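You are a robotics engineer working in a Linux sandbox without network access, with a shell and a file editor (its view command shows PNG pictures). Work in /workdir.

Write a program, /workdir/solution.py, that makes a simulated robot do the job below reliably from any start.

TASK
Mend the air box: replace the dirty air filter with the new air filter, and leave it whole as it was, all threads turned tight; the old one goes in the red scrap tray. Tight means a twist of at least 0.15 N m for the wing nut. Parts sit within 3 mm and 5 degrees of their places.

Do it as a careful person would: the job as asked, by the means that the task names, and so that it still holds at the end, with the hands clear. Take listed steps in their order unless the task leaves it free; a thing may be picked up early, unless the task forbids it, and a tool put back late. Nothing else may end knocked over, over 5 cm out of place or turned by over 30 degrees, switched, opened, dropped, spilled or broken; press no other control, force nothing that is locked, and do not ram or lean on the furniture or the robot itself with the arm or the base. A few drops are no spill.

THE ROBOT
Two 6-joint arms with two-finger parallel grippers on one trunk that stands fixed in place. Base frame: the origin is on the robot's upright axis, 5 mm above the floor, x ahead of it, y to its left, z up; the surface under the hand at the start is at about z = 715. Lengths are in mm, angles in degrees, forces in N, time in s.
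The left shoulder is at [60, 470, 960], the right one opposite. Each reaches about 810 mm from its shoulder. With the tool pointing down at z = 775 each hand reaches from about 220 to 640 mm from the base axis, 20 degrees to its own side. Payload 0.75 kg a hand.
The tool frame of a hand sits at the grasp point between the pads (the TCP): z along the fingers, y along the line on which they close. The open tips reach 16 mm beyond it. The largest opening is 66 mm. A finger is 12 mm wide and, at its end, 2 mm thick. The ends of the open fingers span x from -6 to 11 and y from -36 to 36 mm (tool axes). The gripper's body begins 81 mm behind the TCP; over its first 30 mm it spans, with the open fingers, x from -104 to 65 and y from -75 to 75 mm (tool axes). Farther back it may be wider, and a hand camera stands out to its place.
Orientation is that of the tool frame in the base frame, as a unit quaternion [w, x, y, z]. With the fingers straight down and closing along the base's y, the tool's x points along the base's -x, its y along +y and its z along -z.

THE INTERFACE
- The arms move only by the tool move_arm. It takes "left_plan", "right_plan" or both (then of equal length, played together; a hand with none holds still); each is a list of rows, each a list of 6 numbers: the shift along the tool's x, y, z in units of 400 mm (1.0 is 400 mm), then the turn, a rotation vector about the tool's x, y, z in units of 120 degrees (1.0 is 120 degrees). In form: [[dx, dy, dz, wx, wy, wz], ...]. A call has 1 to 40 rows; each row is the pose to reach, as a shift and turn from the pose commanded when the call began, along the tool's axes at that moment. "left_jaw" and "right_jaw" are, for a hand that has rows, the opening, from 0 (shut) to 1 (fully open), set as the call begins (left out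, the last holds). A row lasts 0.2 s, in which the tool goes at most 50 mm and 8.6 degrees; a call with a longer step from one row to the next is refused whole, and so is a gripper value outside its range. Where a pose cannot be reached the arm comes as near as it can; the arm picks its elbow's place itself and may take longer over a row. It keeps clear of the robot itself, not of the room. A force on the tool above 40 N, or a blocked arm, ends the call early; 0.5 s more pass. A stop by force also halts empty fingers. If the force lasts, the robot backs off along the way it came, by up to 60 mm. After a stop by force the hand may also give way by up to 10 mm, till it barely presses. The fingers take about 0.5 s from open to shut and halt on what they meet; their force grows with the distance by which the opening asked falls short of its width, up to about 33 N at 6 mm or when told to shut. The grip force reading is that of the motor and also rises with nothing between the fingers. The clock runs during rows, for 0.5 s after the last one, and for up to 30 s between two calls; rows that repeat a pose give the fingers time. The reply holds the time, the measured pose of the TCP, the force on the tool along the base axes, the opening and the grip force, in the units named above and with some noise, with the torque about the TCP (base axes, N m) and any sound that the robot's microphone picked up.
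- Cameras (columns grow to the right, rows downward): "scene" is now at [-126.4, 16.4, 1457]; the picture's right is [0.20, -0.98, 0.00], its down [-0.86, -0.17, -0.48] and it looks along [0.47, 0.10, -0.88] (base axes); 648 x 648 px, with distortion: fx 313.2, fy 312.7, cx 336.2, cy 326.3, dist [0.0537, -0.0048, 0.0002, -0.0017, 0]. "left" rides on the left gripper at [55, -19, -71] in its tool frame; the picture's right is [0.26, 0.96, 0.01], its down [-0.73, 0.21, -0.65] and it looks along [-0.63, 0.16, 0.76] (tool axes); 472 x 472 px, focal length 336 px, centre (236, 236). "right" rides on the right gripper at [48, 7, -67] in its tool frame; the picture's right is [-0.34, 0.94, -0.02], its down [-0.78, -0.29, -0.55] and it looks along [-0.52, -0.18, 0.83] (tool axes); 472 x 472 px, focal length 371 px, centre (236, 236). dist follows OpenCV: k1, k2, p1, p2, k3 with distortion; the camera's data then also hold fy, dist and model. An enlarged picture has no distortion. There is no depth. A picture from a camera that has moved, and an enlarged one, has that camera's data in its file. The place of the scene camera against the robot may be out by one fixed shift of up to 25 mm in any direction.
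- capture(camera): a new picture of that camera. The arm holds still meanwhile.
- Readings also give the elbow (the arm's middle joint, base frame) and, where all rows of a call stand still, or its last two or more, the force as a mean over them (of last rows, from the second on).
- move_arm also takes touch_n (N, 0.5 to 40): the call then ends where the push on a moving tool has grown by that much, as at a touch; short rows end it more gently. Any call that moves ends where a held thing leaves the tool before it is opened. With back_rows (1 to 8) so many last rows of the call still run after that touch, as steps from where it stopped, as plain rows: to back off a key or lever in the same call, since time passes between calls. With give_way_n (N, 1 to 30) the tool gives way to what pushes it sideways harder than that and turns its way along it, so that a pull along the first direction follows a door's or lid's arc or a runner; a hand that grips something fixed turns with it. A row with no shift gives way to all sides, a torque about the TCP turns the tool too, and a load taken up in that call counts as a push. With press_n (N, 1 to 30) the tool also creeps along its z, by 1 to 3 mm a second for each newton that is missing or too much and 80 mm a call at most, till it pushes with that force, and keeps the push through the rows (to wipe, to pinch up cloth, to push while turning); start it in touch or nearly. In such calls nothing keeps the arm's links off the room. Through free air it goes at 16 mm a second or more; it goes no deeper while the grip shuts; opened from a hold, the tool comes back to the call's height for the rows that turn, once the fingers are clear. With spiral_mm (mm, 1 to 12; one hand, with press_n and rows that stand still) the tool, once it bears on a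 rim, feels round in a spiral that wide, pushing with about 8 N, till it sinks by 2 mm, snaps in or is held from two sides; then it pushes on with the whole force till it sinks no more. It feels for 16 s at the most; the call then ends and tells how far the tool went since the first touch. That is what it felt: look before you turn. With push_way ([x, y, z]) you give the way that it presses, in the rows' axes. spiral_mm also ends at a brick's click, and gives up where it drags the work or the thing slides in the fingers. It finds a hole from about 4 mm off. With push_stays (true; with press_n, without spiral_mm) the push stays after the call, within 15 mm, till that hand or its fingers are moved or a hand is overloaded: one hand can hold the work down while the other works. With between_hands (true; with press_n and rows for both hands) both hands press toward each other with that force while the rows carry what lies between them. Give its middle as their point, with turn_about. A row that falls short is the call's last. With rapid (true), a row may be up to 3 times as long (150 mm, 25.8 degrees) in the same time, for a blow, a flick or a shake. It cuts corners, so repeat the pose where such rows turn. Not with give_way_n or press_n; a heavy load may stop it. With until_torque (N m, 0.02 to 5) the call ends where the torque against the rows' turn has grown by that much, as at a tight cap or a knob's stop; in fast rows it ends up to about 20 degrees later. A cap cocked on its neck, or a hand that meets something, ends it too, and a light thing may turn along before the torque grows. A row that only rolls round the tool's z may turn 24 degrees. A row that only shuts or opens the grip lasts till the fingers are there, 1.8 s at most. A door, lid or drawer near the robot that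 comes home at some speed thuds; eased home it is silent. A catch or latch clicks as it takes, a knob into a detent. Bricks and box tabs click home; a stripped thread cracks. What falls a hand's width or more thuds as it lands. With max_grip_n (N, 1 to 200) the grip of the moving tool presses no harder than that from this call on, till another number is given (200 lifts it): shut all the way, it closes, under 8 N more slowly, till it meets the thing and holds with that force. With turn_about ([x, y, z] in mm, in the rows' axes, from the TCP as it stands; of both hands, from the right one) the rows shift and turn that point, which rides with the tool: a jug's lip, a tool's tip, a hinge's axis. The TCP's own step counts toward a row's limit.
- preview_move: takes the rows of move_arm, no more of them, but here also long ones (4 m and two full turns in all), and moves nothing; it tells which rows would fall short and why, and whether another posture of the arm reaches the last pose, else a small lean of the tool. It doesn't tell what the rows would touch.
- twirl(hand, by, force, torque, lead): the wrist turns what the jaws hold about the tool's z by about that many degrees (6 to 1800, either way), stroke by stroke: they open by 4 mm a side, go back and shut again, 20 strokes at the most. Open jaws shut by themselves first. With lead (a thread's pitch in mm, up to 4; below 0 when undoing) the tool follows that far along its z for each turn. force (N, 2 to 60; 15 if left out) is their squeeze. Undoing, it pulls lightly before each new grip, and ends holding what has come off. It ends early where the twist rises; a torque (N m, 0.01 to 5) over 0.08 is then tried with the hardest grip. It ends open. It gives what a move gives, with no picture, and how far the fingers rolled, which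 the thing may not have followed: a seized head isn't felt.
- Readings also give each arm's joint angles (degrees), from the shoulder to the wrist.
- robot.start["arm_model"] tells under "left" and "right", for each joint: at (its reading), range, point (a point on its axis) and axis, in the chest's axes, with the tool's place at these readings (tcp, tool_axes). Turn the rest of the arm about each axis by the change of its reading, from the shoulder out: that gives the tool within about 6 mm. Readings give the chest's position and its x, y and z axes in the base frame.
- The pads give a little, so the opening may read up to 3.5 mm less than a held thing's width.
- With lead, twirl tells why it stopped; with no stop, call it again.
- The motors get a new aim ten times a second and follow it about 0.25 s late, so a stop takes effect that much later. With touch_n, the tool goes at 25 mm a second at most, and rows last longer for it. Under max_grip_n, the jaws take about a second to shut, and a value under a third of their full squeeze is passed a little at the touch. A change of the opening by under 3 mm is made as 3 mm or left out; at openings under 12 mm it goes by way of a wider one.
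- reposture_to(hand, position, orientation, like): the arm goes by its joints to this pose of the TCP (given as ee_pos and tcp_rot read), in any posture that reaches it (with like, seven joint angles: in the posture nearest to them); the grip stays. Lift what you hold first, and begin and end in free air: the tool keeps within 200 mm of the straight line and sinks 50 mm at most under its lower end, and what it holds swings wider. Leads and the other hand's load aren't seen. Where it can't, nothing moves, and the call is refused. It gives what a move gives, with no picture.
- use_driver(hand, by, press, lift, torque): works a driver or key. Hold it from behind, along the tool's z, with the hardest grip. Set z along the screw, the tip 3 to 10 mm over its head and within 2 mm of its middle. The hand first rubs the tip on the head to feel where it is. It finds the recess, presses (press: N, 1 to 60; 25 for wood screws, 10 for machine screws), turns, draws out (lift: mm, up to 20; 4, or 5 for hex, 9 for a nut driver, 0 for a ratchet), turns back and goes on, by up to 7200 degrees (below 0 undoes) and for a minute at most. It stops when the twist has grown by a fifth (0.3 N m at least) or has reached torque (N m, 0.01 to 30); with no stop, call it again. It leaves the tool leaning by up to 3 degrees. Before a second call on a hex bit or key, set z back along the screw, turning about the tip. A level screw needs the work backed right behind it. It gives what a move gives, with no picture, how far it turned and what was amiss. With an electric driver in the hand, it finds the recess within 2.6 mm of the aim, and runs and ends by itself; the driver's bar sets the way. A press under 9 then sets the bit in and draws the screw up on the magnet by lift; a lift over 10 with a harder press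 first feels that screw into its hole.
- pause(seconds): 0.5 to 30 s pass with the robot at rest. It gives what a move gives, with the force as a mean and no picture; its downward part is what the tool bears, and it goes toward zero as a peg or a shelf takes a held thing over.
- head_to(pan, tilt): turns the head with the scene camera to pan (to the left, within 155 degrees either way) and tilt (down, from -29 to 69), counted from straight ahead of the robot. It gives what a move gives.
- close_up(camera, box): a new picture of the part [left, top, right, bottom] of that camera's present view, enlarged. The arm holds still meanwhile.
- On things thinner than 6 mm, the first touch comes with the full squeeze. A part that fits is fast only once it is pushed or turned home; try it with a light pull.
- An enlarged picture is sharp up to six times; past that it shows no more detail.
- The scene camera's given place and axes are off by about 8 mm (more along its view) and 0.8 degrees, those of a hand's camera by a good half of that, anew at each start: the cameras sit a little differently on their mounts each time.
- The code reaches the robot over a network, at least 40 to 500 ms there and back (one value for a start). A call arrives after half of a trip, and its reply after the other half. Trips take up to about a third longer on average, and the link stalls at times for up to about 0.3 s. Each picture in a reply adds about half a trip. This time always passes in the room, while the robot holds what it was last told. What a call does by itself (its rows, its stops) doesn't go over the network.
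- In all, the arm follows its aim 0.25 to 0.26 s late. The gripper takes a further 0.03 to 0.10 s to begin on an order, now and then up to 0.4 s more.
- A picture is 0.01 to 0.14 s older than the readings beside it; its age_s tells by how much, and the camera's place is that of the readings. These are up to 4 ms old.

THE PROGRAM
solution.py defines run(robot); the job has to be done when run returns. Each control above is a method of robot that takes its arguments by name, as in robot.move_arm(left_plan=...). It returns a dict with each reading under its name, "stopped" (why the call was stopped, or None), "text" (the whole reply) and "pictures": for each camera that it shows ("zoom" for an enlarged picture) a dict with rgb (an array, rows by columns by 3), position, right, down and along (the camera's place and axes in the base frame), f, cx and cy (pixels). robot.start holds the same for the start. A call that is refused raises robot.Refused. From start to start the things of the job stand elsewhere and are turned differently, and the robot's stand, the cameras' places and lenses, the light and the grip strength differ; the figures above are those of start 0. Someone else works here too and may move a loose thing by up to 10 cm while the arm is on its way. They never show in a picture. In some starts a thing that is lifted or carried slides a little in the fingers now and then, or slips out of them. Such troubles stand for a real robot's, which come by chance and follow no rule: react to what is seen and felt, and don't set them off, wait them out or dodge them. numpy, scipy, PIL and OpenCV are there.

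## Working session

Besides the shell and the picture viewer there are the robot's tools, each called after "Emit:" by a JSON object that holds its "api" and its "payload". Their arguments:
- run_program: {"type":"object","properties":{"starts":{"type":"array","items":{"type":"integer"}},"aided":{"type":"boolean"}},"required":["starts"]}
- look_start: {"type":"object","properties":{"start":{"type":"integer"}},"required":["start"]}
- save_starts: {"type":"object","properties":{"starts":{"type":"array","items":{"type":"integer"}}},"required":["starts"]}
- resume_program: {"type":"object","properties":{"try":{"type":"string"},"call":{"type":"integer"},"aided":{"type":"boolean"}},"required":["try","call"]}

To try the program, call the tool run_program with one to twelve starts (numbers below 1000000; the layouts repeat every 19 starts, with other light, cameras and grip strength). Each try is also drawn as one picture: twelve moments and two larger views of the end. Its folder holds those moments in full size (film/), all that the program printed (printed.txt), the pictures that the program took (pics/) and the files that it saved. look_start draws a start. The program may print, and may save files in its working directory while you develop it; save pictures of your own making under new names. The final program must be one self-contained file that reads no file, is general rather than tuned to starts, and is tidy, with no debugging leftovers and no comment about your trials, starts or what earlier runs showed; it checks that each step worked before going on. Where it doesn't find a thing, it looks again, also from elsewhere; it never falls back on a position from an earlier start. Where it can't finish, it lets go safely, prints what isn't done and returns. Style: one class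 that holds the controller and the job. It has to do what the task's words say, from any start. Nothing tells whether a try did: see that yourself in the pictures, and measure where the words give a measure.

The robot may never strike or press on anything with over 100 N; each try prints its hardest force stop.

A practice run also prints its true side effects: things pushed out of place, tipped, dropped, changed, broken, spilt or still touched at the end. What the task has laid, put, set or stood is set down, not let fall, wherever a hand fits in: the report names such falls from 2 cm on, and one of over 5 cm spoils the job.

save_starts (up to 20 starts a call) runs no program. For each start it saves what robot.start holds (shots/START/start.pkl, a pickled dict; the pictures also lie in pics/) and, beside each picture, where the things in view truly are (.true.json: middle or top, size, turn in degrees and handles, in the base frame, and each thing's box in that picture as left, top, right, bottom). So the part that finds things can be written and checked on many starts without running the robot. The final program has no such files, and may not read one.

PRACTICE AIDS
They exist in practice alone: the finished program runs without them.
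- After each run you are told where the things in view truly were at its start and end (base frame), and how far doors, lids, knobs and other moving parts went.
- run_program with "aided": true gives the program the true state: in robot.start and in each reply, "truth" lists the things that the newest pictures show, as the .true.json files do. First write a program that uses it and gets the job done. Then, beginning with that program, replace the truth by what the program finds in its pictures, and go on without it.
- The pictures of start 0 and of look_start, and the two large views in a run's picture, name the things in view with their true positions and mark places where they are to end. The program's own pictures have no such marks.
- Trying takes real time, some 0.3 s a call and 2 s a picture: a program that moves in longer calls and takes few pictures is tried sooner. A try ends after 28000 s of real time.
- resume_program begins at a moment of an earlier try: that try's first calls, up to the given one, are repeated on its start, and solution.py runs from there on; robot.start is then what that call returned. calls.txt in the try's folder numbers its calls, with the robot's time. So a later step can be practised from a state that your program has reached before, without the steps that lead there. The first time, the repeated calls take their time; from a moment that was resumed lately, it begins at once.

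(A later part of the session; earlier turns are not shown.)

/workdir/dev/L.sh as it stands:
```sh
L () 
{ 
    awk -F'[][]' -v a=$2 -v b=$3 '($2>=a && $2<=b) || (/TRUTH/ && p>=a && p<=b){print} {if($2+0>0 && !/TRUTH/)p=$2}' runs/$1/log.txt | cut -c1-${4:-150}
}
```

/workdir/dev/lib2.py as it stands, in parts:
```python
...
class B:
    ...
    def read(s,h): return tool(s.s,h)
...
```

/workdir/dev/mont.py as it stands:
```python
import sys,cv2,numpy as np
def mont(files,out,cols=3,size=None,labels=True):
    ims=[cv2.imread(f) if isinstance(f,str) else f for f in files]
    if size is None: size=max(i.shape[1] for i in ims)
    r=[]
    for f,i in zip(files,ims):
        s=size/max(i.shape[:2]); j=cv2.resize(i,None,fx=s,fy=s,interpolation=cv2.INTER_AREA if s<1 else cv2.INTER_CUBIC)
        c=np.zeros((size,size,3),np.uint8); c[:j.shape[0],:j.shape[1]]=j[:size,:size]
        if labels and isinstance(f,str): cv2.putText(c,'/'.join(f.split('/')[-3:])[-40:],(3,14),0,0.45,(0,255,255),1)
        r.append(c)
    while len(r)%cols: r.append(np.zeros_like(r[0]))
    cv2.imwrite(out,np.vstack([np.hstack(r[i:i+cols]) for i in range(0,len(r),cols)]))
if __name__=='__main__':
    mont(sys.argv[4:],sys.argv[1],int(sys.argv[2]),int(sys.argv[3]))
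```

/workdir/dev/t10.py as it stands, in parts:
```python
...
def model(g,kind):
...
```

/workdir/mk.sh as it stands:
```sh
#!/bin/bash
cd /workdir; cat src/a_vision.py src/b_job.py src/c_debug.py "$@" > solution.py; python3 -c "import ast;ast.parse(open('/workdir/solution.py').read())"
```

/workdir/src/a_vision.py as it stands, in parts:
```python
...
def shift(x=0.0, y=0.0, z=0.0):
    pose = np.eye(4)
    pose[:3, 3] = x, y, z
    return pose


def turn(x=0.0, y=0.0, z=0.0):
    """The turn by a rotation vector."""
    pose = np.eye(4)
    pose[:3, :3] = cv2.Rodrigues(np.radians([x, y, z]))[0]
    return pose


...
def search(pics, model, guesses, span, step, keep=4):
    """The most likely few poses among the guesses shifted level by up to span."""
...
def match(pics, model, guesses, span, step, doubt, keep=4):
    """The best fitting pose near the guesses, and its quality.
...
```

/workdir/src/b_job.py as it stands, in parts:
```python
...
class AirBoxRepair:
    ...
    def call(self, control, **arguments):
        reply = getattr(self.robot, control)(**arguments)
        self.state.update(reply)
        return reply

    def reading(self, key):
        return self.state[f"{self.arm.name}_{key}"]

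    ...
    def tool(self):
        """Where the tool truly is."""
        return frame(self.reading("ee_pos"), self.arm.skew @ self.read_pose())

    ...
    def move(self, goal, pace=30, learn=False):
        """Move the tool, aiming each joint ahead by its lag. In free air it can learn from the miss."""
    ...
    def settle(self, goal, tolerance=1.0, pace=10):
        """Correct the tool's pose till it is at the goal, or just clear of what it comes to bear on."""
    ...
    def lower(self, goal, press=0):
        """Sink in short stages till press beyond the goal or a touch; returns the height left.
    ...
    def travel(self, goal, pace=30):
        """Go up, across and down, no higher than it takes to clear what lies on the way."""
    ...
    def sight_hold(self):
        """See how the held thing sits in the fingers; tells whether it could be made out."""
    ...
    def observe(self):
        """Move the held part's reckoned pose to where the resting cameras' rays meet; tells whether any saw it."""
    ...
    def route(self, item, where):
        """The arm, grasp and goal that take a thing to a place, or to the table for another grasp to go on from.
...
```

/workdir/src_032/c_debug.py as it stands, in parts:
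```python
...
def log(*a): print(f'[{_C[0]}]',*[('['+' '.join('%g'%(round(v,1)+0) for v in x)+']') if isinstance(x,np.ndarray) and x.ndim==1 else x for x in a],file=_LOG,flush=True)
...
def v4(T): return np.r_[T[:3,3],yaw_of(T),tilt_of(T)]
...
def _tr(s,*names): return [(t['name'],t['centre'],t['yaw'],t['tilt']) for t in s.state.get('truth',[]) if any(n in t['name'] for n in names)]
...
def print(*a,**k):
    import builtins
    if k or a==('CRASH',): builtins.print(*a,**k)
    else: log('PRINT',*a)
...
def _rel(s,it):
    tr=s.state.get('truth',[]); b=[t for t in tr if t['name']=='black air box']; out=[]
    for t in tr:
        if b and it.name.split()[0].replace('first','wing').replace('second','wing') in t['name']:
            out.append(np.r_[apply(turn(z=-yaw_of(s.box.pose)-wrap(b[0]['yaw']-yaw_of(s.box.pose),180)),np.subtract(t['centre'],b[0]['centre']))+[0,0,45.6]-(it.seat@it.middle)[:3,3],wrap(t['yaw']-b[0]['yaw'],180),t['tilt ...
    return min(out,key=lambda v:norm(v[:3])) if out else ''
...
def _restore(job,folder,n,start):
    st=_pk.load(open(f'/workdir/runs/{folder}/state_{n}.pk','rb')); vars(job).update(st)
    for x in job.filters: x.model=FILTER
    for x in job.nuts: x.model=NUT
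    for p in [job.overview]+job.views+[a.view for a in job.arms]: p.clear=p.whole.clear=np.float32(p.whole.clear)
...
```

```bash
cd /workdir && cat > dev/ni.py <<'E'
import glob,re,sys
n=0;bad=0
for f in sorted(sum([glob.glob(f'runs/{r}*/log.txt') for r in sys.argv[1:]],[])):
    L=open(f).read().split('\n'); ins=None
    for i,l in enumerate(L):
        if re.match(r'\[\d+\] insert .*nut',l): ins=[]; low=None; pre=None
        elif ins is not None:
            if re.match(r'\[\d+\]   lower',l): low=l
            elif 'observe' in l:
                if low: ins.append((pre,low,l)); low=None
                else: pre=l
            elif re.match(r'\[\d+\] (screw_on|!!)',l):
                nxt=' '.join(L[i+1:i+6]); n+=1
                fail='!!' in nxt or '!!' in l
                tr=[float(x) for x in re.search(r'true \[(.*?)\]',ins[-1][2]).group(1).split()] if ins and 'true [' in ins[-1][2] else [0]*5
                if fail or len(ins)>1 or tr[4]>4 or tr[2]>1.2 or 'False' in ins[-1][2]:
                    print(f.split('/')[1],l.split()[0],'FAIL' if fail else '',len(ins))
                    for pre,low,o in ins:
                        s=lambda x:re.sub(r' link.*','',x.split('observe ')[1]).replace('True','T').replace('False','F').replace('true ','') if x else ''
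                        print('    ',s(pre),'|',low.split('lower ')[1].replace(',',''),'|',s(o))
                ins=None
print(n)
E
python3 dev/ni.py 032 033 034 | cut -c1-170
```

```text
032_start40 [680]  5
     T [-0.2 0.1 7.5 59.8 0.1] [-1.9 0.3 7.1 59 0] | 4.2 xy [-0.1 -0.3] [-0.1 -0.9 14.3] | T [-0.6 0.5 4.3 59.4 0.4] [-1.8 -0.7 4.1 59 0]
     T [0.1 -0.4 7.8 60.4 0.1] [-0.8 -0.6 7.1 60 0] | 4.0 xy [0.2 -0.5] [1.7 -2.9 10.2] | T [-0.5 1 4 58.4 0.8] [-0.8 -0.6 0.1 58 0]
     F [-0.3 -0.4 7.8 60 0.2] [-0.7 -2.6 7.1 59 0] | 5.0 xy [0.5 0.1] [-0.9 3.2 11.8] | T [-0.2 -2.1 4.9 59.3 0.1] [-0.7 -2.6 5.1 59 1]
     T [0.2 -1.5 8.7 60 0.1] [-0.7 -2.6 8.1 59 1] | 4.7 xy [1 -0.2] [2.5 -4.4 15.3] | F [-0.3 -3.2 4.4 57 1.1] [-0.6 -3.6 4.1 58 3]
     F [2.6 -0.1 6.4 59.9 0.2] [2.3 -1.4 6.1 58 4] | 3.3 xy [-0.1 -1.7] [-1.6 1.9 10.7] | T [-0.2 1.4 0.6 57.1 1.4] [0.2 -0.5 0.1 60 0]
032_start44 [796]  2
     T [0.2 -0.4 8.8 -135.5 0.6] [0.6 -0.7 8.1 45 1] | 5.6 xy [2.6 0.1] [-2.9 -5.2 13.2] | T [0.8 -2.6 5.6 -134.7 0.6] [0.9 -2.7 5.1 45 0]
     T [0 0.2 7.6 -135.1 0.5] [0.5 0.3 7.1 45 0] | 0.5 xy [-0.7 0.5] [0.0 -1.2 7.5] | T [0 0.5 0.6 -138.1 0.3] [0.5 0.3 0.1 42 0]
032_start45 [914]  2
     T [-0.2 -0.6 8.5 -150 0.3] [-0.4 -1.4 7.1 29 1] | 5.3 xy [0.7 1.3] [0.9 1.6 12.6] | T [0.3 1.3 5.1 -149.2 0.7] [0.8 0.5 4.1 29 1]
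     T [-0.3 0 7.8 -149.9 0.2] [-0.3 -0.4 7.1 29 2] | 1.0 xy [-0.9 1.4] [-2.5 -3.4 6.7] | T [-1 1.1 1.2 -149.6 0.9] [-0.2 0.6 0.1 29 0]
032_start52 [656]  3
     T [-0.3 -0.4 7.4 -119.7 0.3] [-0.6 0.7 7.1 61 1] | 4.5 xy [0.2 -0.6] [6.2 -6.8 15.3] | T [-0.9 0 4.8 -117.3 0.9] [-1.7 1.6 5.1 63 1]
     T [-0.5 0 8.7 -120.1 0.2] [-0.7 1.7 8.1 61 1] | 3.9 xy [0.9 -0.6] [4.9 -6.3 12.8] | T [-0.4 -0.6 4.1 -120.5 0.3] [-0.6 0.7 4.1 61 1]
     T [0.5 -0.5 8.4 -119.7 0.2] [0.4 0.9 8.1 61 2] | 0.2 xy [1.1 1.1] [1.5 0.1 5.9] | T [1 -0.8 0 -119.9 0.1] [0.5 -0.1 -0.9 61 0]
032_start52 [861]  2
     T [0.1 0.6 7.6 134.8 0.3] [-0.6 2.3 7.1 -45 1] | 3.7 xy [0.5 0.5] [2.6 0.7 10.7] | T [0.8 -0.4 3.7 135.4 1] [0.5 1.4 3.1 -45 2]
     T [-0.2 -0.7 8.3 134.9 0.3] [-0.5 0.1 8.1 -46 0] | -0.2 xy [0.5 -0.1] [3.5 3.4 4.2] | T [-0.1 -1 -0.2 131.8 0.6] [0.5 0.3 -0.9 -47 0]
033_start50 [852]  3
     T [0 -0.1 7.9 -104.7 0.2] [-0.5 -0.5 7.1 74 1] | 4.9 xy [-0.4 0.3] [0.4 1.7 10.3] | T [0.1 0.1 4.7 -105.6 0.4] [-0.5 -0.5 4.1 74 1]
     T [0.1 -0.5 8.8 -105 0.2] [0.1 -1.3 8.1 74 1] | 5.3 xy [0.5 1.6] [-4.6 -7.3 7.6] | T [0.8 -1.5 5.7 -103.8 4.8] [-0.2 -2.7 5.1 74 5]
     T [-0.3 0.2 7.2 -105.2 0.1] [-0.5 -0.5 6.1 73 2] | 0.9 xy [-1.3 -0.1] [-12.3 -17.0 6.6] | T [0.8 0.7 1.1 -103.8 0.5] [0.4 0.1 0.1 75 0]
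033_start51 [801]  2
     T [-0.3 -0.1 8.9 -165.2 0.4] [-0.2 -1.3 9.1 16 2] | 4.9 xy [2.2 -2.6] [2.6 -3.4 10.5] | T [-3.5 1.3 4.6 -169.9 7.8] [-4.5 -1 4.1 5 18]
     F [0 -0.1 8 -165.1 0.2] [1.1 -2.9 8.1 10 10] | 0.4 xy [0.1 -1.8] [1.5 -2.6 6.3] | T [-0.8 0.8 1.1 -171.5 1.1] [-0.2 -1.3 0.1 10 0]
033_start57 [956]  9
     T [0.1 -0.3 7.5 -179.9 0.3] [0.1 1.2 6.1 1 1] | 3.7 xy [1.3 1] [4.6 6.9 12.0] | F [4.4 -1.8 -3.2 -178.2 9] [-0.5 0.4 1.1 27 5]
     T [-0.2 -0.6 7.6 -179.7 0.1] [-0.2 5.4 7.1 26 5] | 5.0 xy [-0.3 1.3] [3.0 6.7 16.9] | T [0.3 5.8 5.6 -161.4 2.2] [0.4 7.6 5.1 23 5]
     F [-0.1 -0.4 7.7 179.7 0.3] [0.9 0.5 7.1 4 3] | 3.6 xy [0.4 0.1] [2.1 1.4 13.7] | F [0.9 0.6 3.6 -175.6 2.3] [1.5 1.3 4.1 4 5]
     F [1.5 -0.5 7.5 179.8 0.3] [1.6 -0.1 7.1 -1 2] | 3.3 xy [-0.6 -0.2] [-1.0 1.0 11.1] | F [0.2 -0.3 4.7 -179.2 1.4] [1.6 -0.1 4.1 0 3]
     F [1.9 0.6 7.9 -179.9 0.3] [2.3 0.6 6.1 -1 1] | 6.0 xy [0.8 0.5] [1.9 4.8 11.4] | F [1.7 0.5 6.2 -179.9 0.5] [3.7 0.7 5.1 -1 1]
     F [-0.1 1.3 8 -180 0.3] [1.5 1.3 6.1 -1 1] | 5.4 xy [-0.3 -0.7] [-9.2 -18.2 12.8] | T [0.4 -0.8 5.6 -179.7 0.3] [0.9 0.5 4.1 -1 1]
     T [-1.3 0.9 7.5 180 0.2] [-0.7 3.3 5.1 -2 1] | 6.2 xy [0.6 0.4] [3.2 5.7 14.3] | T [-1 0.5 6.7 179.6 0.6] [-0.7 3.3 5.1 -2 1]
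     T [-1 -0.3 7.2 -179.5 0.2] [-0.6 1.9 5.1 -2 1] | 6.7 xy [-0.2 1.3] [1.1 3.1 11.3] | T [-0.4 1.8 6.5 178.9 0.6] [0 2.6 5.1 -2 1]
     T [0.2 -1.1 7.9 179.6 0.1] [-0.4 -1 6.1 -1 1] | 1.3 xy [-0.8 1.2] [1.8 3.7 7.1] | T [0.1 -0.2 1.3 -180 0.6] [-0.5 0.4 0.1 -1 0]
033_start58 [802]  3
     T [-0.1 -0.6 8.7 -75.2 0.9] [-0.5 -2 9.1 -76 1] | 3.5 xy [2.7 -2.2] [8.9 -10.0 13.5] | T [2.6 -7.2 0.6 -77 1.3] [1.1 -5.3 5.1 -77 9]
     F [-0.2 -0.1 7.2 -75 0.1] [-2.1 1.2 12.1 -75 11] | 1.5 xy [0.4 -0.7] [0.1 1.2 5.4] | T [-4.8 0.8 5.4 -82.6 5.9] [-1.2 0.7 6.1 -75 11]
     T [0.3 -0.1 8.7 -75.5 0.1] [1.4 -0.8 8.1 -67 5] | 0.5 xy [-0.6 -0.6] [-5.6 6.8 3.0] | T [-0.2 1.2 0.6 -62.5 0.7] [0.5 -0.3 0.1 -66 0]
033_start61 [1011] FAIL 5
     T [0.1 0.3 8.1 -165.3 0.2] [1.4 -0.6 7.1 16 0] | 5.9 xy [2.1 -2.4] [4.7 -6.7 11.7] | T [0.9 -3.3 5.9 -164.9 0.6] [2 -4.1 5.1 16 1]
     T [0.3 -0.9 10.6 -165.3 0.2] [1.9 -1.9 10.1 16 2] | 6.0 xy [1.1 -1.7] [-2.0 2.2 10.7] | T [0.7 -2.4 5.6 -164.7 1.2] [2.4 -3.2 5.1 16 1]
     T [0 -0.2 8.6 -165.2 0.4] [1.4 -0.6 8.1 16 2] | 4.6 xy [-0.2 -0.9] [-0.7 -0.6 12.5] | T [-0.8 -0.7 4.5 -164.8 0.5] [0.9 -1.5 4.1 16 2]
     T [1.3 -0.5 8.1 -165.3 0.3] [3.2 -1.4 7.1 16 2] | 5.7 xy [1.3 -1.5] [3.3 -2.7 11.6] | T [2.4 -2.9 5.8 -165.8 1.5] [4.2 -4 5.1 16 2]
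     T [1 1.1 7.6 -165.1 0.1] [2.7 -0.1 7.1 16 2] | 4.3 xy [1.2 0.9] [2.0 -0.7 9.6] | T [2.4 0.1 5.3 -173.2 11.6] [5.3 1 4.1 13 13]
033_start63 [671]  4
     T [0.1 0.2 8.1 -119.9 0.1] [-0.6 0.7 10.1 58 1] | 2.9 xy [1.3 -1.2] [4.1 -4.8 12.4] | T [-1.9 -0.2 2.5 -121.2 1] [-1.5 -0.4 5.1 58 1]
     T [0.2 0.3 7.8 -120.2 0.4] [0.6 -1.1 10.1 59 1] | 2.6 xy [0.4 -0.5] [-1.8 3.0 7.8] | T [-0.3 -2 2.8 -120.1 0.7] [-0.4 -1.3 5.1 59 1]
     T [-0.6 0.1 8.4 -119.9 0.1] [-0.5 -0.3 10.1 59 2] | 3.3 xy [2.1 -2.6] [-3.4 7.3 7.7] | T [-2.4 -2.1 3.5 -120.6 0.5] [-3.4 -1.6 5.1 59 1]
     T [0.5 -1.3 7.4 -119.5 0.1] [-0.4 -1.3 9.1 59 2] | 2.7 xy [0.2 -0.4] [-2.9 5.7 9.0] | T [-0.1 -1.9 2.1 -120.1 0.1] [-0.4 -1.3 4.1 59 2]
033_start63 [875]  2
     T [0.6 -0.6 8.3 -135.6 0.7] [0.7 -0.6 9.1 44 1] | 4.8 xy [1.1 0.3] [1.0 1.5 15.9] | T [0.7 -0.1 4.7 -135.2 0.2] [0.7 -0.6 4.1 44 1]
     T [0.1 -0.6 7.6 -134.8 0.2] [-0.3 -0.7 8.1 45 1] | 0.6 xy [-0.3 -0.3] [-1.3 0.2 7.7] | T [-0.3 1.1 0.4 -135.6 0.3] [0.6 0.4 0.1 44 0]
034_start62 [748] FAIL 2
     T [-0.6 1.2 7.9 -90 0.3] [-0.2 0.5 6.1 89 3] | 1.4 xy [-0.3 -0.4] [8.6 8.4 1.2] | T [-1.1 -3.3 -3.2 -92.2 5.7] [-0.8 -0.3 0.1 89 0]
     F [0 -0.1 8.7 -89.9 0] [0.4 1.3 12.1 -89 6] | 1.6 xy [0.7 0.1] [7.3 6.8 8.4] | F [0.9 0.2 2 -88.9 0.6] [1 2.1 5.1 -89 6]
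034_start65 [918]  8
     T [0.4 -0.1 8.7 -135.2 0.2] [2 1.1 8.1 44 0] | 3.8 xy [-0.5 0] [2.2 5.2 11.6] | T [0.3 0.1 4.3 -136.3 1.9] [1 1.1 3.1 43 5]
     F [-0.1 -0.5 8.7 -135.1 0.2] [1 -2 8.1 21 2] | 5.5 xy [0.9 -0.8] [2.5 2.3 13.1] | T [-0.9 -2.9 4.8 -158.2 2.4] [1 -3 5.1 22 2]
     T [-0.4 0.3 9 -134.7 0.1] [2 0 9.1 45 0] | 3.4 xy [0.6 -0.6] [4.4 7.1 15.8] | T [-0.4 -1.2 3.9 -133.1 0.8] [1 0 3.1 46 1]
     T [-0.6 -1.8 7.9 -135 0.1] [1 -1 8.1 43 1] | 5.2 xy [0.7 -0.2] [-4.5 -11.0 8.6] | T [-0.1 -3.3 4.9 -134.9 0.7] [2 -1 5.1 43 2]
     T [1.8 -0.8 8 -134.6 0.1] [4 0 8.1 43 1] | 4.6 xy [0.9 -0.4] [4.4 6.5 15.2] | T [1.9 -2.6 5 -132.9 0.6] [3 -1 5.1 43 0]
     T [1.6 0.7 7.7 -134.2 0.2] [2 3 7.1 41 1] | 4.3 xy [-0.2 -0.2] [3.3 5.6 13.3] | T [1 0.1 4.8 -134.1 3.3] [2 3 4.1 40 5]
     T [-0.1 2.1 8.4 -134.6 0.1] [1 4 8.1 39 2] | 4.5 xy [0 0] [0.0 1.0 11.8] | T [0.2 0.7 4.8 -134.6 0.4] [1 3 5.1 39 2]
     T [-1.3 1.2 7.8 -134.9 0] [-1 3 7.1 39 1] | 0.1 xy [0.9 0.5] [-6.7 -15.7 0.4] | T [-0.7 -1.8 -0.1 -134.2 1.5] [0 0 0.1 38 0]
034_start69 [800] FAIL 2
     T [0.2 0.6 9.2 -90.4 0.2] [-0.3 -0.6 8.1 -89 0] | 4.8 xy [1.2 2.1] [2.3 1.7 10.5] | T [0.3 -3.2 4.2 -88.7 1.2] [0.5 -4.1 5.1 -88 8]
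     T [0 0.5 7.9 -89.8 0.6] [0.4 0.1 8.1 -89 7] | 1.4 xy [0.8 0.9] [5.8 8.0 10.1] | F [0.5 -1.4 1 -88.6 0.2] [0.4 -1.3 2.1 -88 10]
034_start72 [713]  2
     T [0.2 -0.1 6.7 -105.2 0.2] [-0.4 -0.2 7.1 75 1] | 3.7 xy [0.6 -0.7] [-10.0 11.6 10.0] | T [-0.4 -0.8 3.7 -105.7 0.5] [-0.9 -1.5 4.1 75 1]
     T [0.2 0.2 8.3 -105.6 0.5] [-0.4 -0.2 8.1 76 3] | 0.3 xy [0.5 0.2] [-1.2 3.5 5.4] | T [-0.4 -0.2 0.7 -105.7 1.6] [0 -1.1 0.1 76 0]
75
```

```bash
cd /workdir && grep -l "spiral" -r dev src* runs/*/solution.py runs/*/calls.txt 2>/dev/null | head; ls runs | tr '\n' ' ' | cut -c1-1500; ls runs/034_start69 | grep -v jpg | tr '\n' ' '; python3 dev/mont.py /tmp/m.png 4 400 runs/034_start69/{194,198,201,203,207,211,215,218,220,223,225,226}_*.jpg
```

```text
dev/r3.py
runs/019_start7/solution.py
002_start0 004_start0 004_start3 004_start8 005_start7 006_start6 006_start7 007_start13 007_start7 008_start3 009_start3 010_start3 011_start3 012_start0 012_start15 013_start0 014_start0 015_start0 016_start3 017_start0 017_start1 017_start2 017_start3 017_start4 017_start5 017_start6 017_start7 018_start2 018_start3 018_start4 018_start5 018_start6 018_start7 018_start8 018_start9 019_start7 020_start5 021_start5 022_start7 023_start7 024_start7 025_start7 026_start7 027_start0 027_start10 027_start11 027_start12 027_start13 027_start14 027_start15 027_start16 027_start17 027_start18 028_start12 028_start16 029_start0 029_start13 029_start14 029_start16 029_start17 029_start18 029_start20 029_start22 030_start21 030_start23 030_start24 030_start25 030_start26 030_start27 030_start28 030_start32 030_start35 030_start37 031_start19 031_start29 031_start30 031_start31 031_start33 031_start34 031_start36 031_start39 031_start41 031_start42 031_start54 031_start56 032_start30 032_start34 032_start36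 032_start38 032_start40 032_start43 032_start44 032_start45 032_start46 032_start47 032_start48 032_start52 033_start30 033_start49 033_start50 033_start51 033_start53 033_start55 033_start57 033_start58 033_start59 033_start60 033_start61 033_start63 034_start62 034_start64 034_start65 034_start66 034_start67 034_start68 034_start69 034_start70 034_start71 034_start72 034_start73 034_start75 
calls.txt film film.png log.txt pics printed.txt rec.pk solution.py state_0.pk state_1036.pk state_1156.pk state_1169.pk state_1192.pk state_1220.pk state_1355.pk state_1368.pk state_206.pk state_221.pk state_360.pk state_375.pk state_39.pk state_393.pk state_397.pk state_447.pk state_462.pk state_487.pk state_530.pk state_549.pk state_562.pk state_583.pk state_641.pk state_654.pk state_677.pk state_68.pk state_717.pk state_730.pk state_753.pk state_800.pk state_820.pk state_935.pk state_983.pk trace.pk 
```

View /tmp/m.png

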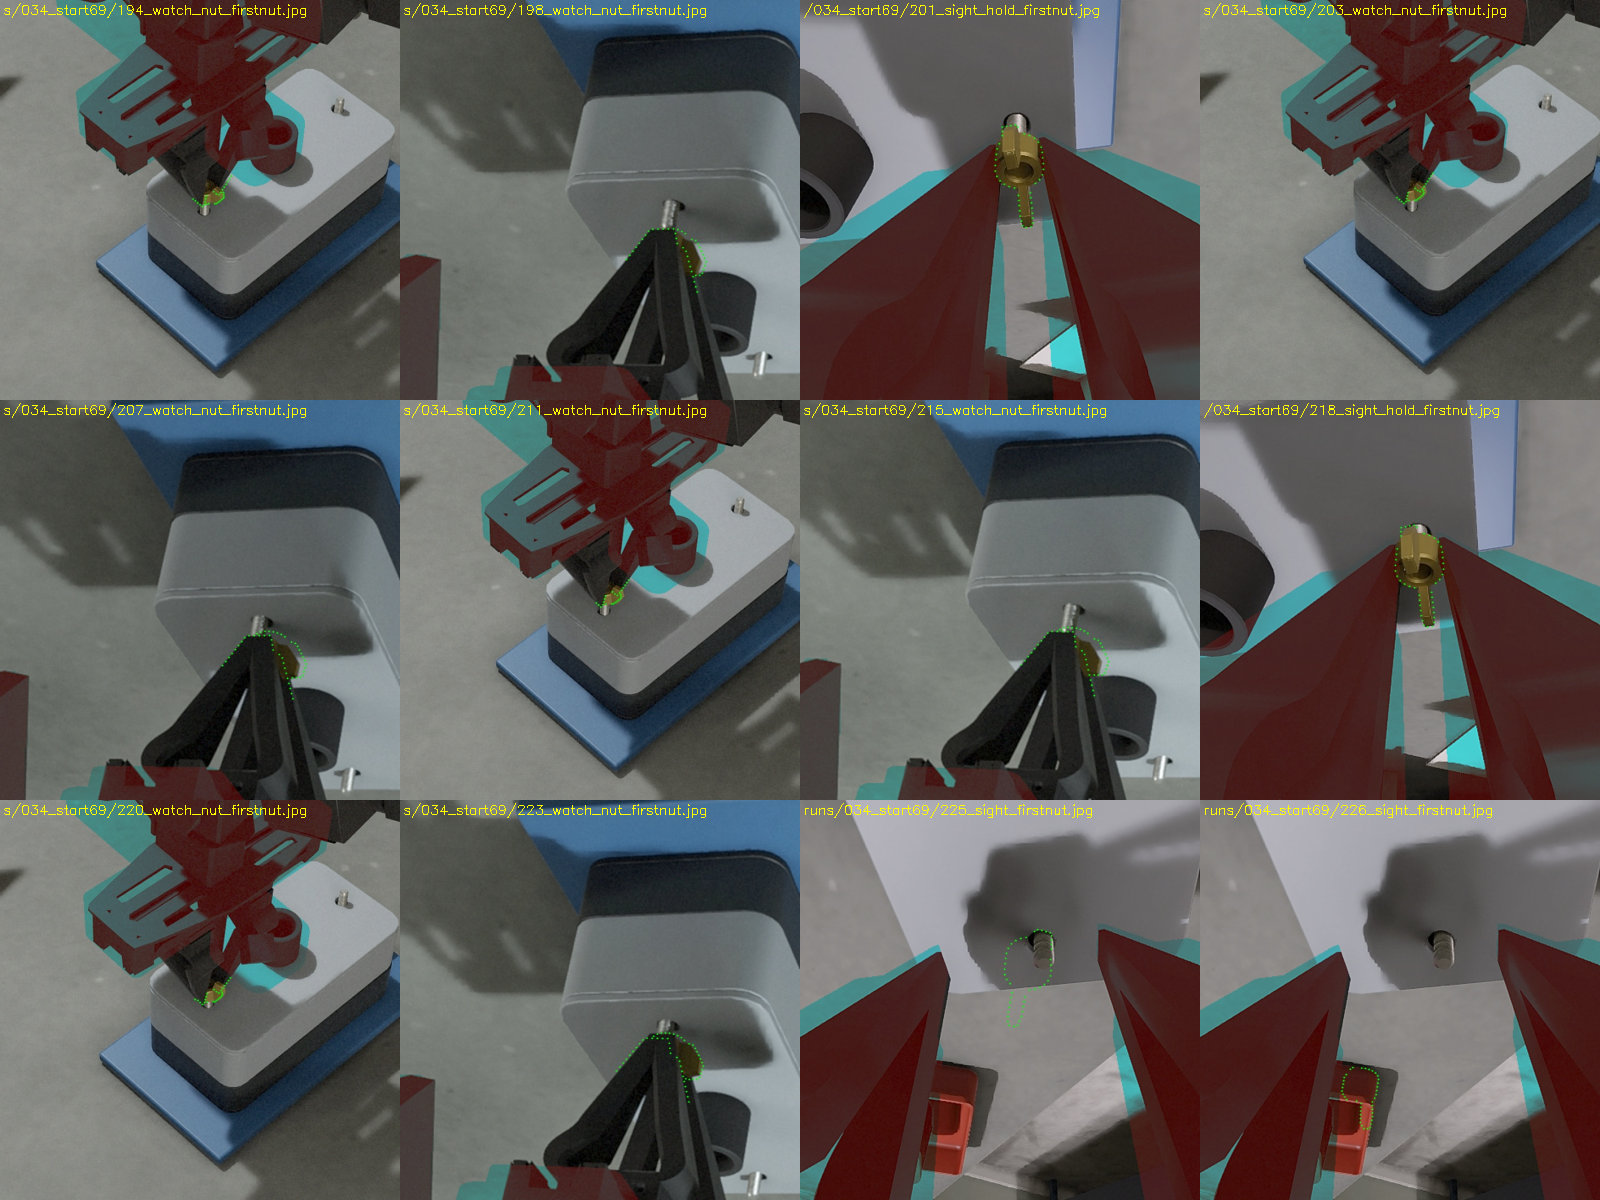

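```bash
cd /workdir && cat dev/r3.py; cut -c1-330 runs/019_start7/log.txt | head -60; sed -n '795,808p' runs/034_start69/calls.txt | cut -c1-200; cat dev/r4.py | head -40
```

```text
def _main(job):
    s=job
    s.arm=[a for a in s.arms if s.state[a.name+'_finger_force']>15][0]; s.arm.out=True
    s.call('pause',seconds=.5); top=s.tool()
    a=s.joints(); s.arm.command=forward(s.arm,a+lag(s.arm,a,-1))[0]
    r=s.call('move_arm',**{s.arm.name+'_plan':[[0,0,-k/400,0,0,0] for k in (5,10,15,20)]},touch_n=0.5)
    s.arm.command=s.read_pose() if r['stopped'] else s.arm.command@shift(z=-20)
    for k in range(3): s.move(shift(z=15)@top,10,learn=True); s.move(top,10,learn=True)
    nm='filter' if s.reading('opening')>40 else 'cover' if s.reading('opening')>20 else 'nut'
    if nm=='nut': top=shift(z=-17)@top
    for off in ((0,0),(3,0),(-3,0),(0,3),(0,-3)):
        s.settle(shift(*off)@top,.7,5); t=s.state['time']
        r=s.call('move_arm',**{s.arm.name+'_plan':[[0]*6]*5},press_n=10,spiral_mm=6)
        log('OFF',off,'dt %.0f'%(s.state['time']-t),(s.tool()-top)[:3,3],s.reading('wrist_force'))
        s.call('capture',camera='scene'); log(_tr(s,'black air','new air' if nm=='filter' else nm))
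        r=s.call('move_arm',**{s.arm.name+'_plan':[[0,0,-k/400,0,0,0] for k in (5,10,15,20)]},touch_n=0.5)
        if not r['stopped']: log('NOSTOP')
        s.arm.command=s.read_pose()
        s.move(shift(z=top[2,3]+3-s.tool()[2,3])@s.tool(),3)
[2]   TEXT stopped in row 2 (right hand): the force on the tool changed by as much as was asked; the commanded pose now lies on the row's line, as far along as the tool got ["stopped in row 2 (right hand): the force on the tool changed by as much as was asked; the commanded pose now lies on the row's line, as far along as the to
[10]   TEXT None ['the right tool went since the first touch: [-3.0, 0.4, -0.3]']
[10] OFF (0, 0) dt 18 [-3.8  2.5 -8.5] [-6.4, -20.8, 14.9]
[11] [('black air box', [400.0, -75.0, 761.0], -176.0, 0), ('new air filter', [399.0, -73.0, 758.0], 4.0, 1)]
[12]   TEXT stopped in row 2 (right hand): the force on the tool changed by as much as was asked; the commanded pose now lies on the row's line, as far along as the tool got ["stopped in row 2 (right hand): the force on the tool changed by as much as was asked; the commanded pose now lies on the row's line, as far along as the t
[20]   TEXT None ['the right tool went since the first touch: [-4.9, -3.1, -3.8]']
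[20] OFF (3, 0) dt 18 [-0.4 -1.9 -4.5] [12.3, 15.4, 9.9]
[21] [('black air box', [400.0, -75.0, 761.0], -176.0, 0), ('new air filter', [404.0, -76.0, 763.0], 4.0, 7)]
[22]   TEXT stopped in row 2 (right hand): the force on the tool changed by as much as was asked; the commanded pose now lies on the row's line, as far along as the tool got ["stopped in row 2 (right hand): the force on the tool changed by as much as was asked; the commanded pose now lies on the row's line, as far along as the t
[28]   TEXT stopped in row 5 (right hand): it sank and bears again, or is held from two sides; the commanded pose is now the measured one ['the right tool went since the first touch: [-3.5, -2.6, -5.6]', 'stopped in row 5 (right hand): it sank and bears again, or is held from two sides; the commanded pose is now the measured one
[28] OFF (-3, 0) dt 19 [-1.  -1.  -9.8] [4.2, 6.0, 1.5]
[29] [('black air box', [400.0, -75.0, 761.0], -176.0, 0), ('new air filter', [401.0, -76.0, 758.0], 4.0, 0)]
[30]   TEXT stopped in row 2 (right hand): the force on the tool changed by as much as was asked; the commanded pose now lies on the row's line, as far along as the tool got ["stopped in row 2 (right hand): the force on the tool changed by as much as was asked; the commanded pose now lies on the row's line, as far along as the t
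[35]   TEXT stopped in row 5 (right hand): it sank and bears again, or is held from two sides; the commanded pose is now the measured one ['the right tool went since the first touch: [-4.4, -2.9, -6.0]', 'stopped in row 5 (right hand): it sank and bears again, or is held from two sides; the commanded pose is now the measured one
[35] OFF (0, 3) dt 16 [-3.5  1.2 -8.7] [1.6, 1.0, 1.5]
[36] [('black air box', [400.0, -75.0, 761.0], -176.0, 0), ('new air filter', [400.0, -73.0, 760.0], 4.0, 2)]
[37]   TEXT stopped in row 2 (right hand): the force on the tool changed by as much as was asked; the commanded pose now lies on the row's line, as far along as the tool got ["stopped in row 2 (right hand): the force on the tool changed by as much as was asked; the commanded pose now lies on the row's line, as far along as the t
[42]   TEXT None ['the right tool went since the first touch: [-5.6, 0.5, -5.9]']
[42] OFF (0, -3) dt 18 [-5.1 -1.8 -9.1] [5.9, 5.4, 8.7]
[43] [('black air box', [400.0, -75.0, 761.0], -176.0, 0), ('new air filter', [398.0, -76.0, 760.0], 3.0, 3)]
[44]   TEXT stopped in row 3 (right hand): the force on the tool changed by as much as was asked; the commanded pose now lies on the row's line, as far along as the tool got ["stopped in row 3 (right hand): the force on the tool changed by as much as was asked; the commanded pose now lies on the row's line, as far along as the t
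[45] END real 302 cpu 2
795 1208.6 s move_arm
796 1208.9 s capture
797 1209.3 s close_up
798 1209.9 s close_up
799 1211.2 s move_arm
800 1212.4 s move_arm
801 1213.5 s move_arm
802 1215.1 s move_arm
803 1215.3 s capture
804 1216.9 s move_arm
805 1218.0 s move_arm
806 1220.2 s move_arm
807 1225.2 s move_arm
808 1227.6 s reposture_to
def _main(job):
    st=_pk.load(open('/workdir/runs/%s/state_%d.pk'%RES,'rb')); s=job
    for a,b in zip(s.arms,st['arms']): a.bias,a.skew,a.mount,a.out,a.command=b.bias,b.skew,b.mount,b.out,b.command
    for a,b in zip(s.things,st['things']): a.pose,a.where,a.spot=b.pose,b.where,b.spot
    s.table,s.tall,s.drawn=st['table'],st['tall'],st['drawn']
    s.overview=moved(s.overlook(),st['scene_shift']); hide(s.overview.whole,DECK,inv(st['scene_shift']))
    for a in s.arms: s.arm=a; s.stow()
    s.persist(s.transfer,s.new,'box'); s.persist(s.transfer,s.cover,'box')
    for n in s.nuts: s.persist(s.transfer,n,'box'); s.withdraw(); s.find(n)
```

```bash
cd /workdir && cat dev/rn.py; echo ----; cat dev/rp.py; echo ----; grep -l _restore dev/*.py; python3 - <<'E'
import glob,re
for f in sorted(glob.glob('runs/034*/log.txt')):
    tot=None;out=[]
    for l in open(f):
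        if re.match(r'\[\d+\] screw_on',l): tot=[]
        m=re.match(r'\[\d+\]   spin (\S+) q6 (\S+)',l)
        if m and tot is not None: tot.append(float(m.group(1)))
        if tot and re.match(r'\[\d+\] wrench',l): out.append((round(sum(tot)),len(tot))); tot=None
    print(f,out)
E
. dev/L.sh; L 033_start63 560 690 200 | grep -v "wfit_box\|registered" | tail -62
```

```text
import sys; sys.path.insert(0,'/workdir/dev')
from vt import *
cv2.setNumThreads(1)
np.set_printoptions(precision=1)
def camof(r):
    c=r['pics'][0]['cam'][:3,3]; return 's' if c[2]>1300 else 'l' if c[1]>0 else 'r'
flat=[.01]*3; ims=[]
for run in sys.argv[1:]:
    R=recs(run); print(run); last=None
    for i,r in enumerate(R):
        if r['tag'] in ('watch_firstnut','watch_secondnu'):
            p=rpics(r)[0]; T=r['T']; hand=r['model'][3:]
            near=min((hand[:2],hand[2:]),key=lambda f:norm(apply(T,f[0][0]).mean(0)-p.pose[:3,3]))
            hide(p,near,T)
            N,q=fit([p],NUT,T,[1.5,1.5,*flat,2],(8,5,3,3))
            def d(X):
                e=(X-T)[:3,3]; ray=(T-p.pose)[:3,3]; ray/=norm(ray); return e-ray*(ray@e)
            print('  ',r['n'],r['tag'][6:9],camof(r),'q %.2f -> %.2f'%(r['q'],q),d(N),'%.1f'%(yaw_of(N)-yaw_of(T)),len(nearest_edges(p,NUT,N,3)[0]))
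            key=(run,r['tag'],camof(r))
            k=2200/p.focal*norm((T-p.pose)[:3,3])/300
            im=draw(p,NUT,N,k,0.5); u=(project(p,apply(N,[0,0,6]))+.5)*k
            ims.append((key,crop(im,u,140)))
D=dict(ims); v=list(D.values()); v+=[v[0]*0]*(-len(v)%6)
cv2.imwrite('/tmp/m.png',np.vstack([np.hstack(v[i:i+6]) for i in range(0,len(v),6)]))
----
import sys; sys.path.insert(0,'/workdir/dev')
from vt import *
cv2.setNumThreads(1)
np.set_printoptions(precision=1)
B2=[(prism(109.8,59.1,1,1.3,10.3),BLUE,0),(prism(82.2,43,12.3,10.3,40),None,1)]
W2=[(prism(82.2,43,12.3,10.3,40),DARK,1.2)]
I2=[(prism(78.6,39.4,9,40,40),DARK,1.5)]
def stud(b): return [(np.vstack([prism(3,3,3,b,10),prism(2,2,2,11,11)]),CONTRAST,8),(prism(3.5,3.5,3.5,b-2,b-.5),None,8)]
ST=[p for x in (-64,64) for p in placed(stud(-18),shift(x,0,80))]
def camof(r):
    c=r['pics'][0]['cam'][:3,3]; return 's' if c[2]>1300 else 'l' if c[1]>0 else 'r'
def rel(r,name,h):
    tr=r['truth']; b=[t for t in tr if t['name']=='black air box']; c=[t for t in tr if name in t['name']]
    if not b or not c: return None
    y=yaw_of(r['box'])+wrap(b[0]['yaw']-yaw_of(r['box']),180)
    return apply(turn(z=-y),np.subtract(c[0]['centre'],b[0]['centre']))+[0,0,45.6]
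flat=[.01]*3
for run in ['027_start%s'%k for k in sys.argv[1:]]:
    R=recs(run); reg={}; out={}; cnt={}
    for i,r in enumerate(R):
        c=camof(r)
        if r['tag'].startswith('registered') and camof(R[i-1])==c and R[i-1]['tag'].startswith('registered'):
            reg[c]=dict(r=r,box=R[i+1]['box'] if i+1<len(R) else r['box'],n=i)
        if r['tag'] in ('watch_cover','watch_newfilte') and r['q']>.55:
            g=reg[c]; key=(r['tag'][6:9],g['n'],c); cnt[key]=cnt.get(key,0)+1
            if not 2<=cnt[key]<=6: continue
            cover=r['tag']=='watch_cover'; h=33 if cover else 27.8
            true=rel(r,'cover' if cover else 'new air',h)
            if true is None: continue
            occ=placed(FILTER,shift(z=14),False) if cover else []
            bare=B2+W2+I2+ST+occ
            if 'pic' not in g:
                g['pic']=rpics(g['r'])[0]; g['T']=fit([g['pic']],bare,g['r']['T'],[8,8,8,1,1,6],(5,3,3))[0]
                g['A']=fit([g['pic']],ST,g['T'],[1,1,*flat,.5],(5,3,3))[0]
            to=g['box']@inv(g['r']['T'])   # reference picture frame -> watch frame
            wb=R[i-1]; around=rpics(wb)[0]
            mid=apply(r['T'],[0,0,h]); res=[]
            def err(box):
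                e=apply(inv(box),mid)-true; ray=apply(inv(box),mid)-apply(inv(box),around.pose[:3,3]); return (e-ray*e[2]/ray[2])[:2]
            res.append(err(wb['T'])); res.append(err(to@g['T'])); res.append(err(to@g['A']))
            now=fit([around],bare,to@g['T'],[4,4,*flat,3])[0]
            res.append(err(now))
            out.setdefault(key,[]).append(res)
    print(run)
    for k,v in out.items():
        v=np.array(v); print('  ',*k,len(v),*[np.median(v[:,j],0) for j in range(v.shape[1])])
----
dev/r1.py
runs/034_start62/log.txt [(-1260, 7), (-1590, 9)]
runs/034_start64/log.txt [(-2250, 16), (-2250, 16)]
runs/034_start65/log.txt [(-2250, 16), (-2220, 16)]
runs/034_start66/log.txt [(-2250, 16), (-2249, 16)]
runs/034_start67/log.txt [(-2250, 16), (-2250, 16)]
runs/034_start68/log.txt [(-2250, 16), (-2250, 16)]
runs/034_start69/log.txt [(-2160, 15), (-2070, 14)]
runs/034_start70/log.txt [(-2250, 16), (-2068, 14)]
runs/034_start71/log.txt [(-2250, 16), (-2228, 16)]
runs/034_start72/log.txt [(-2250, 16), (-2250, 16)]
runs/034_start73/log.txt [(-2250, 16), (-2250, 16)]
runs/034_start75/log.txt [(-2250, 16), (-2250, 16)]
[630]   #209 watch_nut_firstnut r q 0.45 [299.1 54.2 807 -37.5 0.1] chg [-0.5 -2 0 0 0 -0.6] 
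[630]   #210 wfit_nut r q 0.56 [297.9 54.9 807 -37.6 0.1] chg [-1.3 0.7 0 0 0 -0.2] 
[630]   #211 wfit_stud r q 0.38 [300.1 56 793.4 83.4 0] chg [0.6 -0.1 0 0 0 0] 
[630]   observe True [0.2 0.3 7.8 -120.2 0.4] true [0.6 -1.1 10.1 59 1] link [5.4 -8.4 -2.7]
[632]   lower 2.6 xy [0.4 -0.5] [-1.8, 3.0, 7.8]
[633]   #212 sight_hold_firstnut l q 0.88 [3.8 0.1 19 -179.6 179] chg [-0.2 0 -0.2 0 -0.4 0.7] 
[633]   sight_hold True [4.1 0.1 0.5] tilt [0 -1]
[634]   #214 watch_nut_firstnut s q 0.63 [301.7 55.5 802.2 -37.1 0.6] chg [1.6 0.3 0 0 0 0.2] 
[634]   #215 wfit_nut s q 0.88 [301.7 55.4 802.2 -36.9 0.6] chg [0 0 0 0 0 0.2] 
[634]   #216 wfit_stud s q 0.00 [299.7 55.9 793.4 83.2 0] chg [0 0 0 0 0 0] 
[635]   #218 watch_nut_firstnut r q 0.43 [299.7 53.3 802.2 -37.7 0.6] chg [-0.4 -1.8 0 0 0 -0.4] 
[635]   #219 wfit_nut r q 0.41 [299.4 53.4 802.2 -37.8 0.6] chg [-0.2 0.1 0 0 0 0] 
[635]   observe True [-0.3 -2 2.8 -120.1 0.7] true [-0.4 -1.3 5.1 59 1] link [6.7 -8.2 -2.6]
[639]   #221 watch_nut_firstnut s q 0.62 [300.4 55.1 807.2 -36.5 0.3] chg [0.4 -0.2 0 0 0 0.2] 
[639]   #222 wfit_nut s q 0.88 [300.3 55.1 807.2 -36.3 0.3] chg [0 0 0 0 0 0.3] 
[639]   #223 wfit_stud s q 0.00 [299.5 55.9 793.4 83.3 0] chg [0 0 0 0 0 0] 
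[640]   #225 watch_nut_firstnut r q 0.49 [298.3 52.6 807.2 -37.2 0.3] chg [-1.7 -2.7 0 0 0 -0.5] 
[640]   #226 wfit_nut r q 0.46 [296.9 53 807.2 -37.2 0.3] chg [-1.4 0.4 0 0 0 0] 
[640]   observe True [-0.7 -0.9 7.8 -119.6 0.3] true [-1.5 -0.4 10.1 60 1] link [7.1 -8.4 -2.6]
[642]   #228 watch_nut_firstnut s q 0.54 [299.3 57 807.3 -36.8 0.4] chg [0.2 0.6 0 0 0 0] 
[642]   #229 wfit_nut s q 0.83 [299.2 57 807.3 -36.8 0.4] chg [0 0 0 0 0 0] 
[642]   #230 wfit_stud s q 0.00 [299.5 55.8 793.4 83.2 0] chg [0 0 0 0 0 0] 
[643]   #232 watch_nut_firstnut r q 0.47 [297.4 54.4 807.3 -37.3 0.4] chg [-1.7 -2 0 0 0 -0.5] 
[643]   #233 wfit_nut r q 0.51 [295.5 54.4 807.3 -38 0.4] chg [-1.9 0 0 0 0 -0.6] 
[643]   observe True [1.1 0.4 8 -120.1 0.3] true [0.4 0.9 10.1 59 2] link [7.2 -7.9 -2.5]
[647]   #235 watch_nut_firstnut s q 0.58 [299.4 55.3 807.8 -36.9 0.1] chg [0.1 0 0 0 0 0.1] 
[647]   #236 wfit_nut s q 0.88 [299.4 55.3 807.8 -36.6 0.1] chg [0 0 0 0 0 0.3] 
[647]   #237 wfit_stud s q 0.00 [299.6 55.9 793.4 83.3 0] chg [0 0 0 0 0 0] 
[648]   #239 watch_nut_firstnut r q 0.45 [297.7 52.2 807.8 -37.3 0.1] chg [-1.6 -3.1 0 0 0 -0.4] 
[648]   #240 wfit_nut r q 0.47 [296.5 53.4 807.8 -37.2 0.1] chg [-1.3 1.2 0 0 0 0.1] 
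[648]   observe True [-0.6 0.1 8.4 -119.9 0.1] true [-0.5 -0.3 10.1 59 2] link [7.2 -7.9 -2.5]
[650]   lower 3.3 xy [2.1 -2.6] [-3.4, 7.3, 7.7]
[651]   #241 sight_hold_firstnut l q 0.82 [4.1 0.2 18.7 -179.3 179.2] chg [0.3 0 -0.3 0 0.2 0.3] 
[651]   sight_hold True [4.3 0.2 0.2] tilt [0 -0.8]
[652]   #243 watch_nut_firstnut s q 0.58 [301.4 53.3 803 -37.2 0.5] chg [-0.2 0 0 0 0 0] 
[652]   #244 wfit_nut s q 0.88 [301.4 53.3 803 -37.3 0.5] chg [0 0 0 0 0 -0.1] 
[652]   #245 wfit_stud s q 0.00 [299.6 56 793.4 83.3 0] chg [0 0 0 0 0 0] 
[653]   #247 watch_nut_firstnut r q 0.50 [299.4 50.2 803 -37.8 0.5] chg [-2.2 -3.1 0 0 0 -0.6] 
[653]   #248 wfit_nut r q 0.55 [299.3 50.7 803 -37.7 0.5] chg [-0.1 0.4 0 0 0 0.1] 
[653]   observe True [-2.4 -2.1 3.5 -120.6 0.5] true [-3.4 -1.6 5.1 59 1] link [6.9 -8.1 -2.6]
[662]   settle poor [1 0.2 0.7 0.1 0 0]
[663]   #250 watch_nut_firstnut s q 0.62 [300.9 56.1 806.8 -36.7 0.1] chg [0.5 -0.5 0 0 0 0.1] 
[663]   #251 wfit_nut s q 0.84 [300.9 56.2 806.8 -36.1 0.1] chg [0 0.1 0 0 0 0.5] 
[663]   #252 wfit_stud s q 0.00 [299.5 55.8 793.4 83.3 0] chg [0 0 0 0 0 0] 
[664]   #254 watch_nut_firstnut r q 0.47 [299.1 53.1 806.8 -37.3 0.1] chg [-1.3 -3.4 0 0 0 -0.5] 
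[664]   #255 wfit_nut r q 0.52 [298 53.9 806.8 -37.2 0.1] chg [-1.1 0.8 0 0 0 0.1] 
[664]   observe True [0.5 -1.3 7.4 -119.5 0.1] true [-0.4 -1.3 9.1 59 2] link [7.4 -8.3 -2.5]
[666]   lower 2.7 xy [0.2 -0.4] [-2.9, 5.7, 9.0]
[667]   #256 sight_hold_firstnut l q 0.78 [4.1 0 19.4 179.9 179] chg [0 -0.2 0.6 0 -0.1 -0.8] 
[667]   sight_hold True [4.4 0 0.9] tilt [0 -1]
[668]   #258 watch_nut_firstnut s q 0.68 [301.2 54.5 801.4 -36.1 0.2] chg [0 -0.8 0 0 0 -0.1] 
[668]   #259 wfit_nut s q 0.90 [301.5 55.7 801.4 -37 0.2] chg [0.4 1.2 0 0 0 -0.9] 
[668]   #260 wfit_stud s q 0.00 [299.7 56 793.4 83.2 0] chg [0 0 0 0 0 0] 
[669]   #262 watch_nut_firstnut r q 0.47 [299.2 50.4 801.4 -35.9 0.2] chg [-2 -4.8 0 0 0 0.2] 
[669]   #263 wfit_nut r q 0.33 [298.4 51.7 801.4 -35.6 0.2] chg [-0.8 1.3 0 0 0 0.2] 
[669]   observe True [-0.1 -1.9 2.1 -120.1 0.1] true [-0.4 -1.3 4.1 59 2] link [7.5 -8.2 -2.5]
[671] screw_on first wing nut left t 860.2
[674]   #264 sight_firstnut l q 0.92 [292.5 63.8 801.8 -36.7 0] chg [-1.6 -0.1 -2.2 0 0 0.3] 
[679]   spin -180 q6 -67.2 o 29.5 T 0.11 F [-5.5, 10.3, 6.6] [293.2 64.8 821.6]
[682]   #265 sight_firstnut l q 0.90 [292.8 64.3 800.8 144.7 0] chg [-0.3 -0.4 -0.7 0 0 1] 
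[686]   spin -180 q6 -65.3 o 29.5 T 0.0 F [0.6, -2.1, 8.2] [293.2 64.5 819.6]
[689]   #266 sight_firstnut l q 0.95 [292.7 64.4 800.2 -34.5 0.1] chg [-0.6 0.1 0.4 0 0.1 0.2] 
```

```bash
cd /workdir && cat dev/r1.py; cat > dev/r5.py <<'E'
def _main(job):
    s=job; _restore(s,*RES,s.robot.start); item=s.held
    seat=inv(s.box.pose)@s.route(item,'box')[2]
    def tool_at(offset,height): return inv(s.link)@shift(*offset,height)@s.box.pose@seat@inv(s.hold)
    foot=np.c_[item.model[0][0][:28],np.ones(28)].T
    def line_up(offset,height,tolerance):
        for _ in range(3):
            s.settle(tool_at(offset,height),.8*tolerance,5)
            if not s.observe(): return
            if abs((s.tool()-tool_at(offset,height))@s.hold@foot)[:2].max()<tolerance: return
    def show(tag):
        s.call('close_up',camera='scene',box=[0,0,648,648])
        e=inv(s.box.pose@item.seat)@s.link@s.tool()@s.hold
        log('X',tag,'est',v4(e),'true',_rel(s,item),'F',s.reading('wrist_force'),'T',s.reading('ft_torque')[2],'box',_tr(s,'black air')[0][1:])
    s.link=np.eye(4); s.travel(tool_at((0,0),27),20); s.sight_hold(); line_up((0,0),(s.tool()-tool_at((0,0),0))[2,3],4); s.lower(tool_at((0,0),13))
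    for offset in OFFS:
        line_up(offset,8,.8); show('----- %s'%(offset,))
        s.lower(tool_at(offset,0),1); show('lowered')
        for k in range(2):
            s.move(shift(z=-2)@s.tool()@s.hold@turn(z=-35)@inv(s.hold),2); show('twisted')
        low=s.tool(); s.move(shift(z=5)@low,2); show('pulled %.1f'%(s.tool()-low)[2,3])
        if (s.tool()-low)[2,3]<3.5:
            s.move(low,2)
            for k in range(3): s.move(s.tool()@s.hold@turn(z=40)@inv(s.hold),2)
            show('undone')
        s.move(shift(z=9)@s.tool(),3); show('lifted'); s.sight_hold()
RES=('034_start69',753); OFFS=[(0,0),(1.5,0),(0,0),(-1.5,0),(0,1.5),(0,-1.5),(2.5,0),(0,0),(-2,2),(0,0)]
E
./mk.sh dev/r5.py
```

```text
def _main(job):
    _restore(job,'012_start0',340,0); _C[0]=340
    job.bring(job.new,'box'); job.bring(job.cover,'box')
    for nut in job.nuts:
        job.bring(nut,'box'); job.screw_on(nut)
    job.stow()
```

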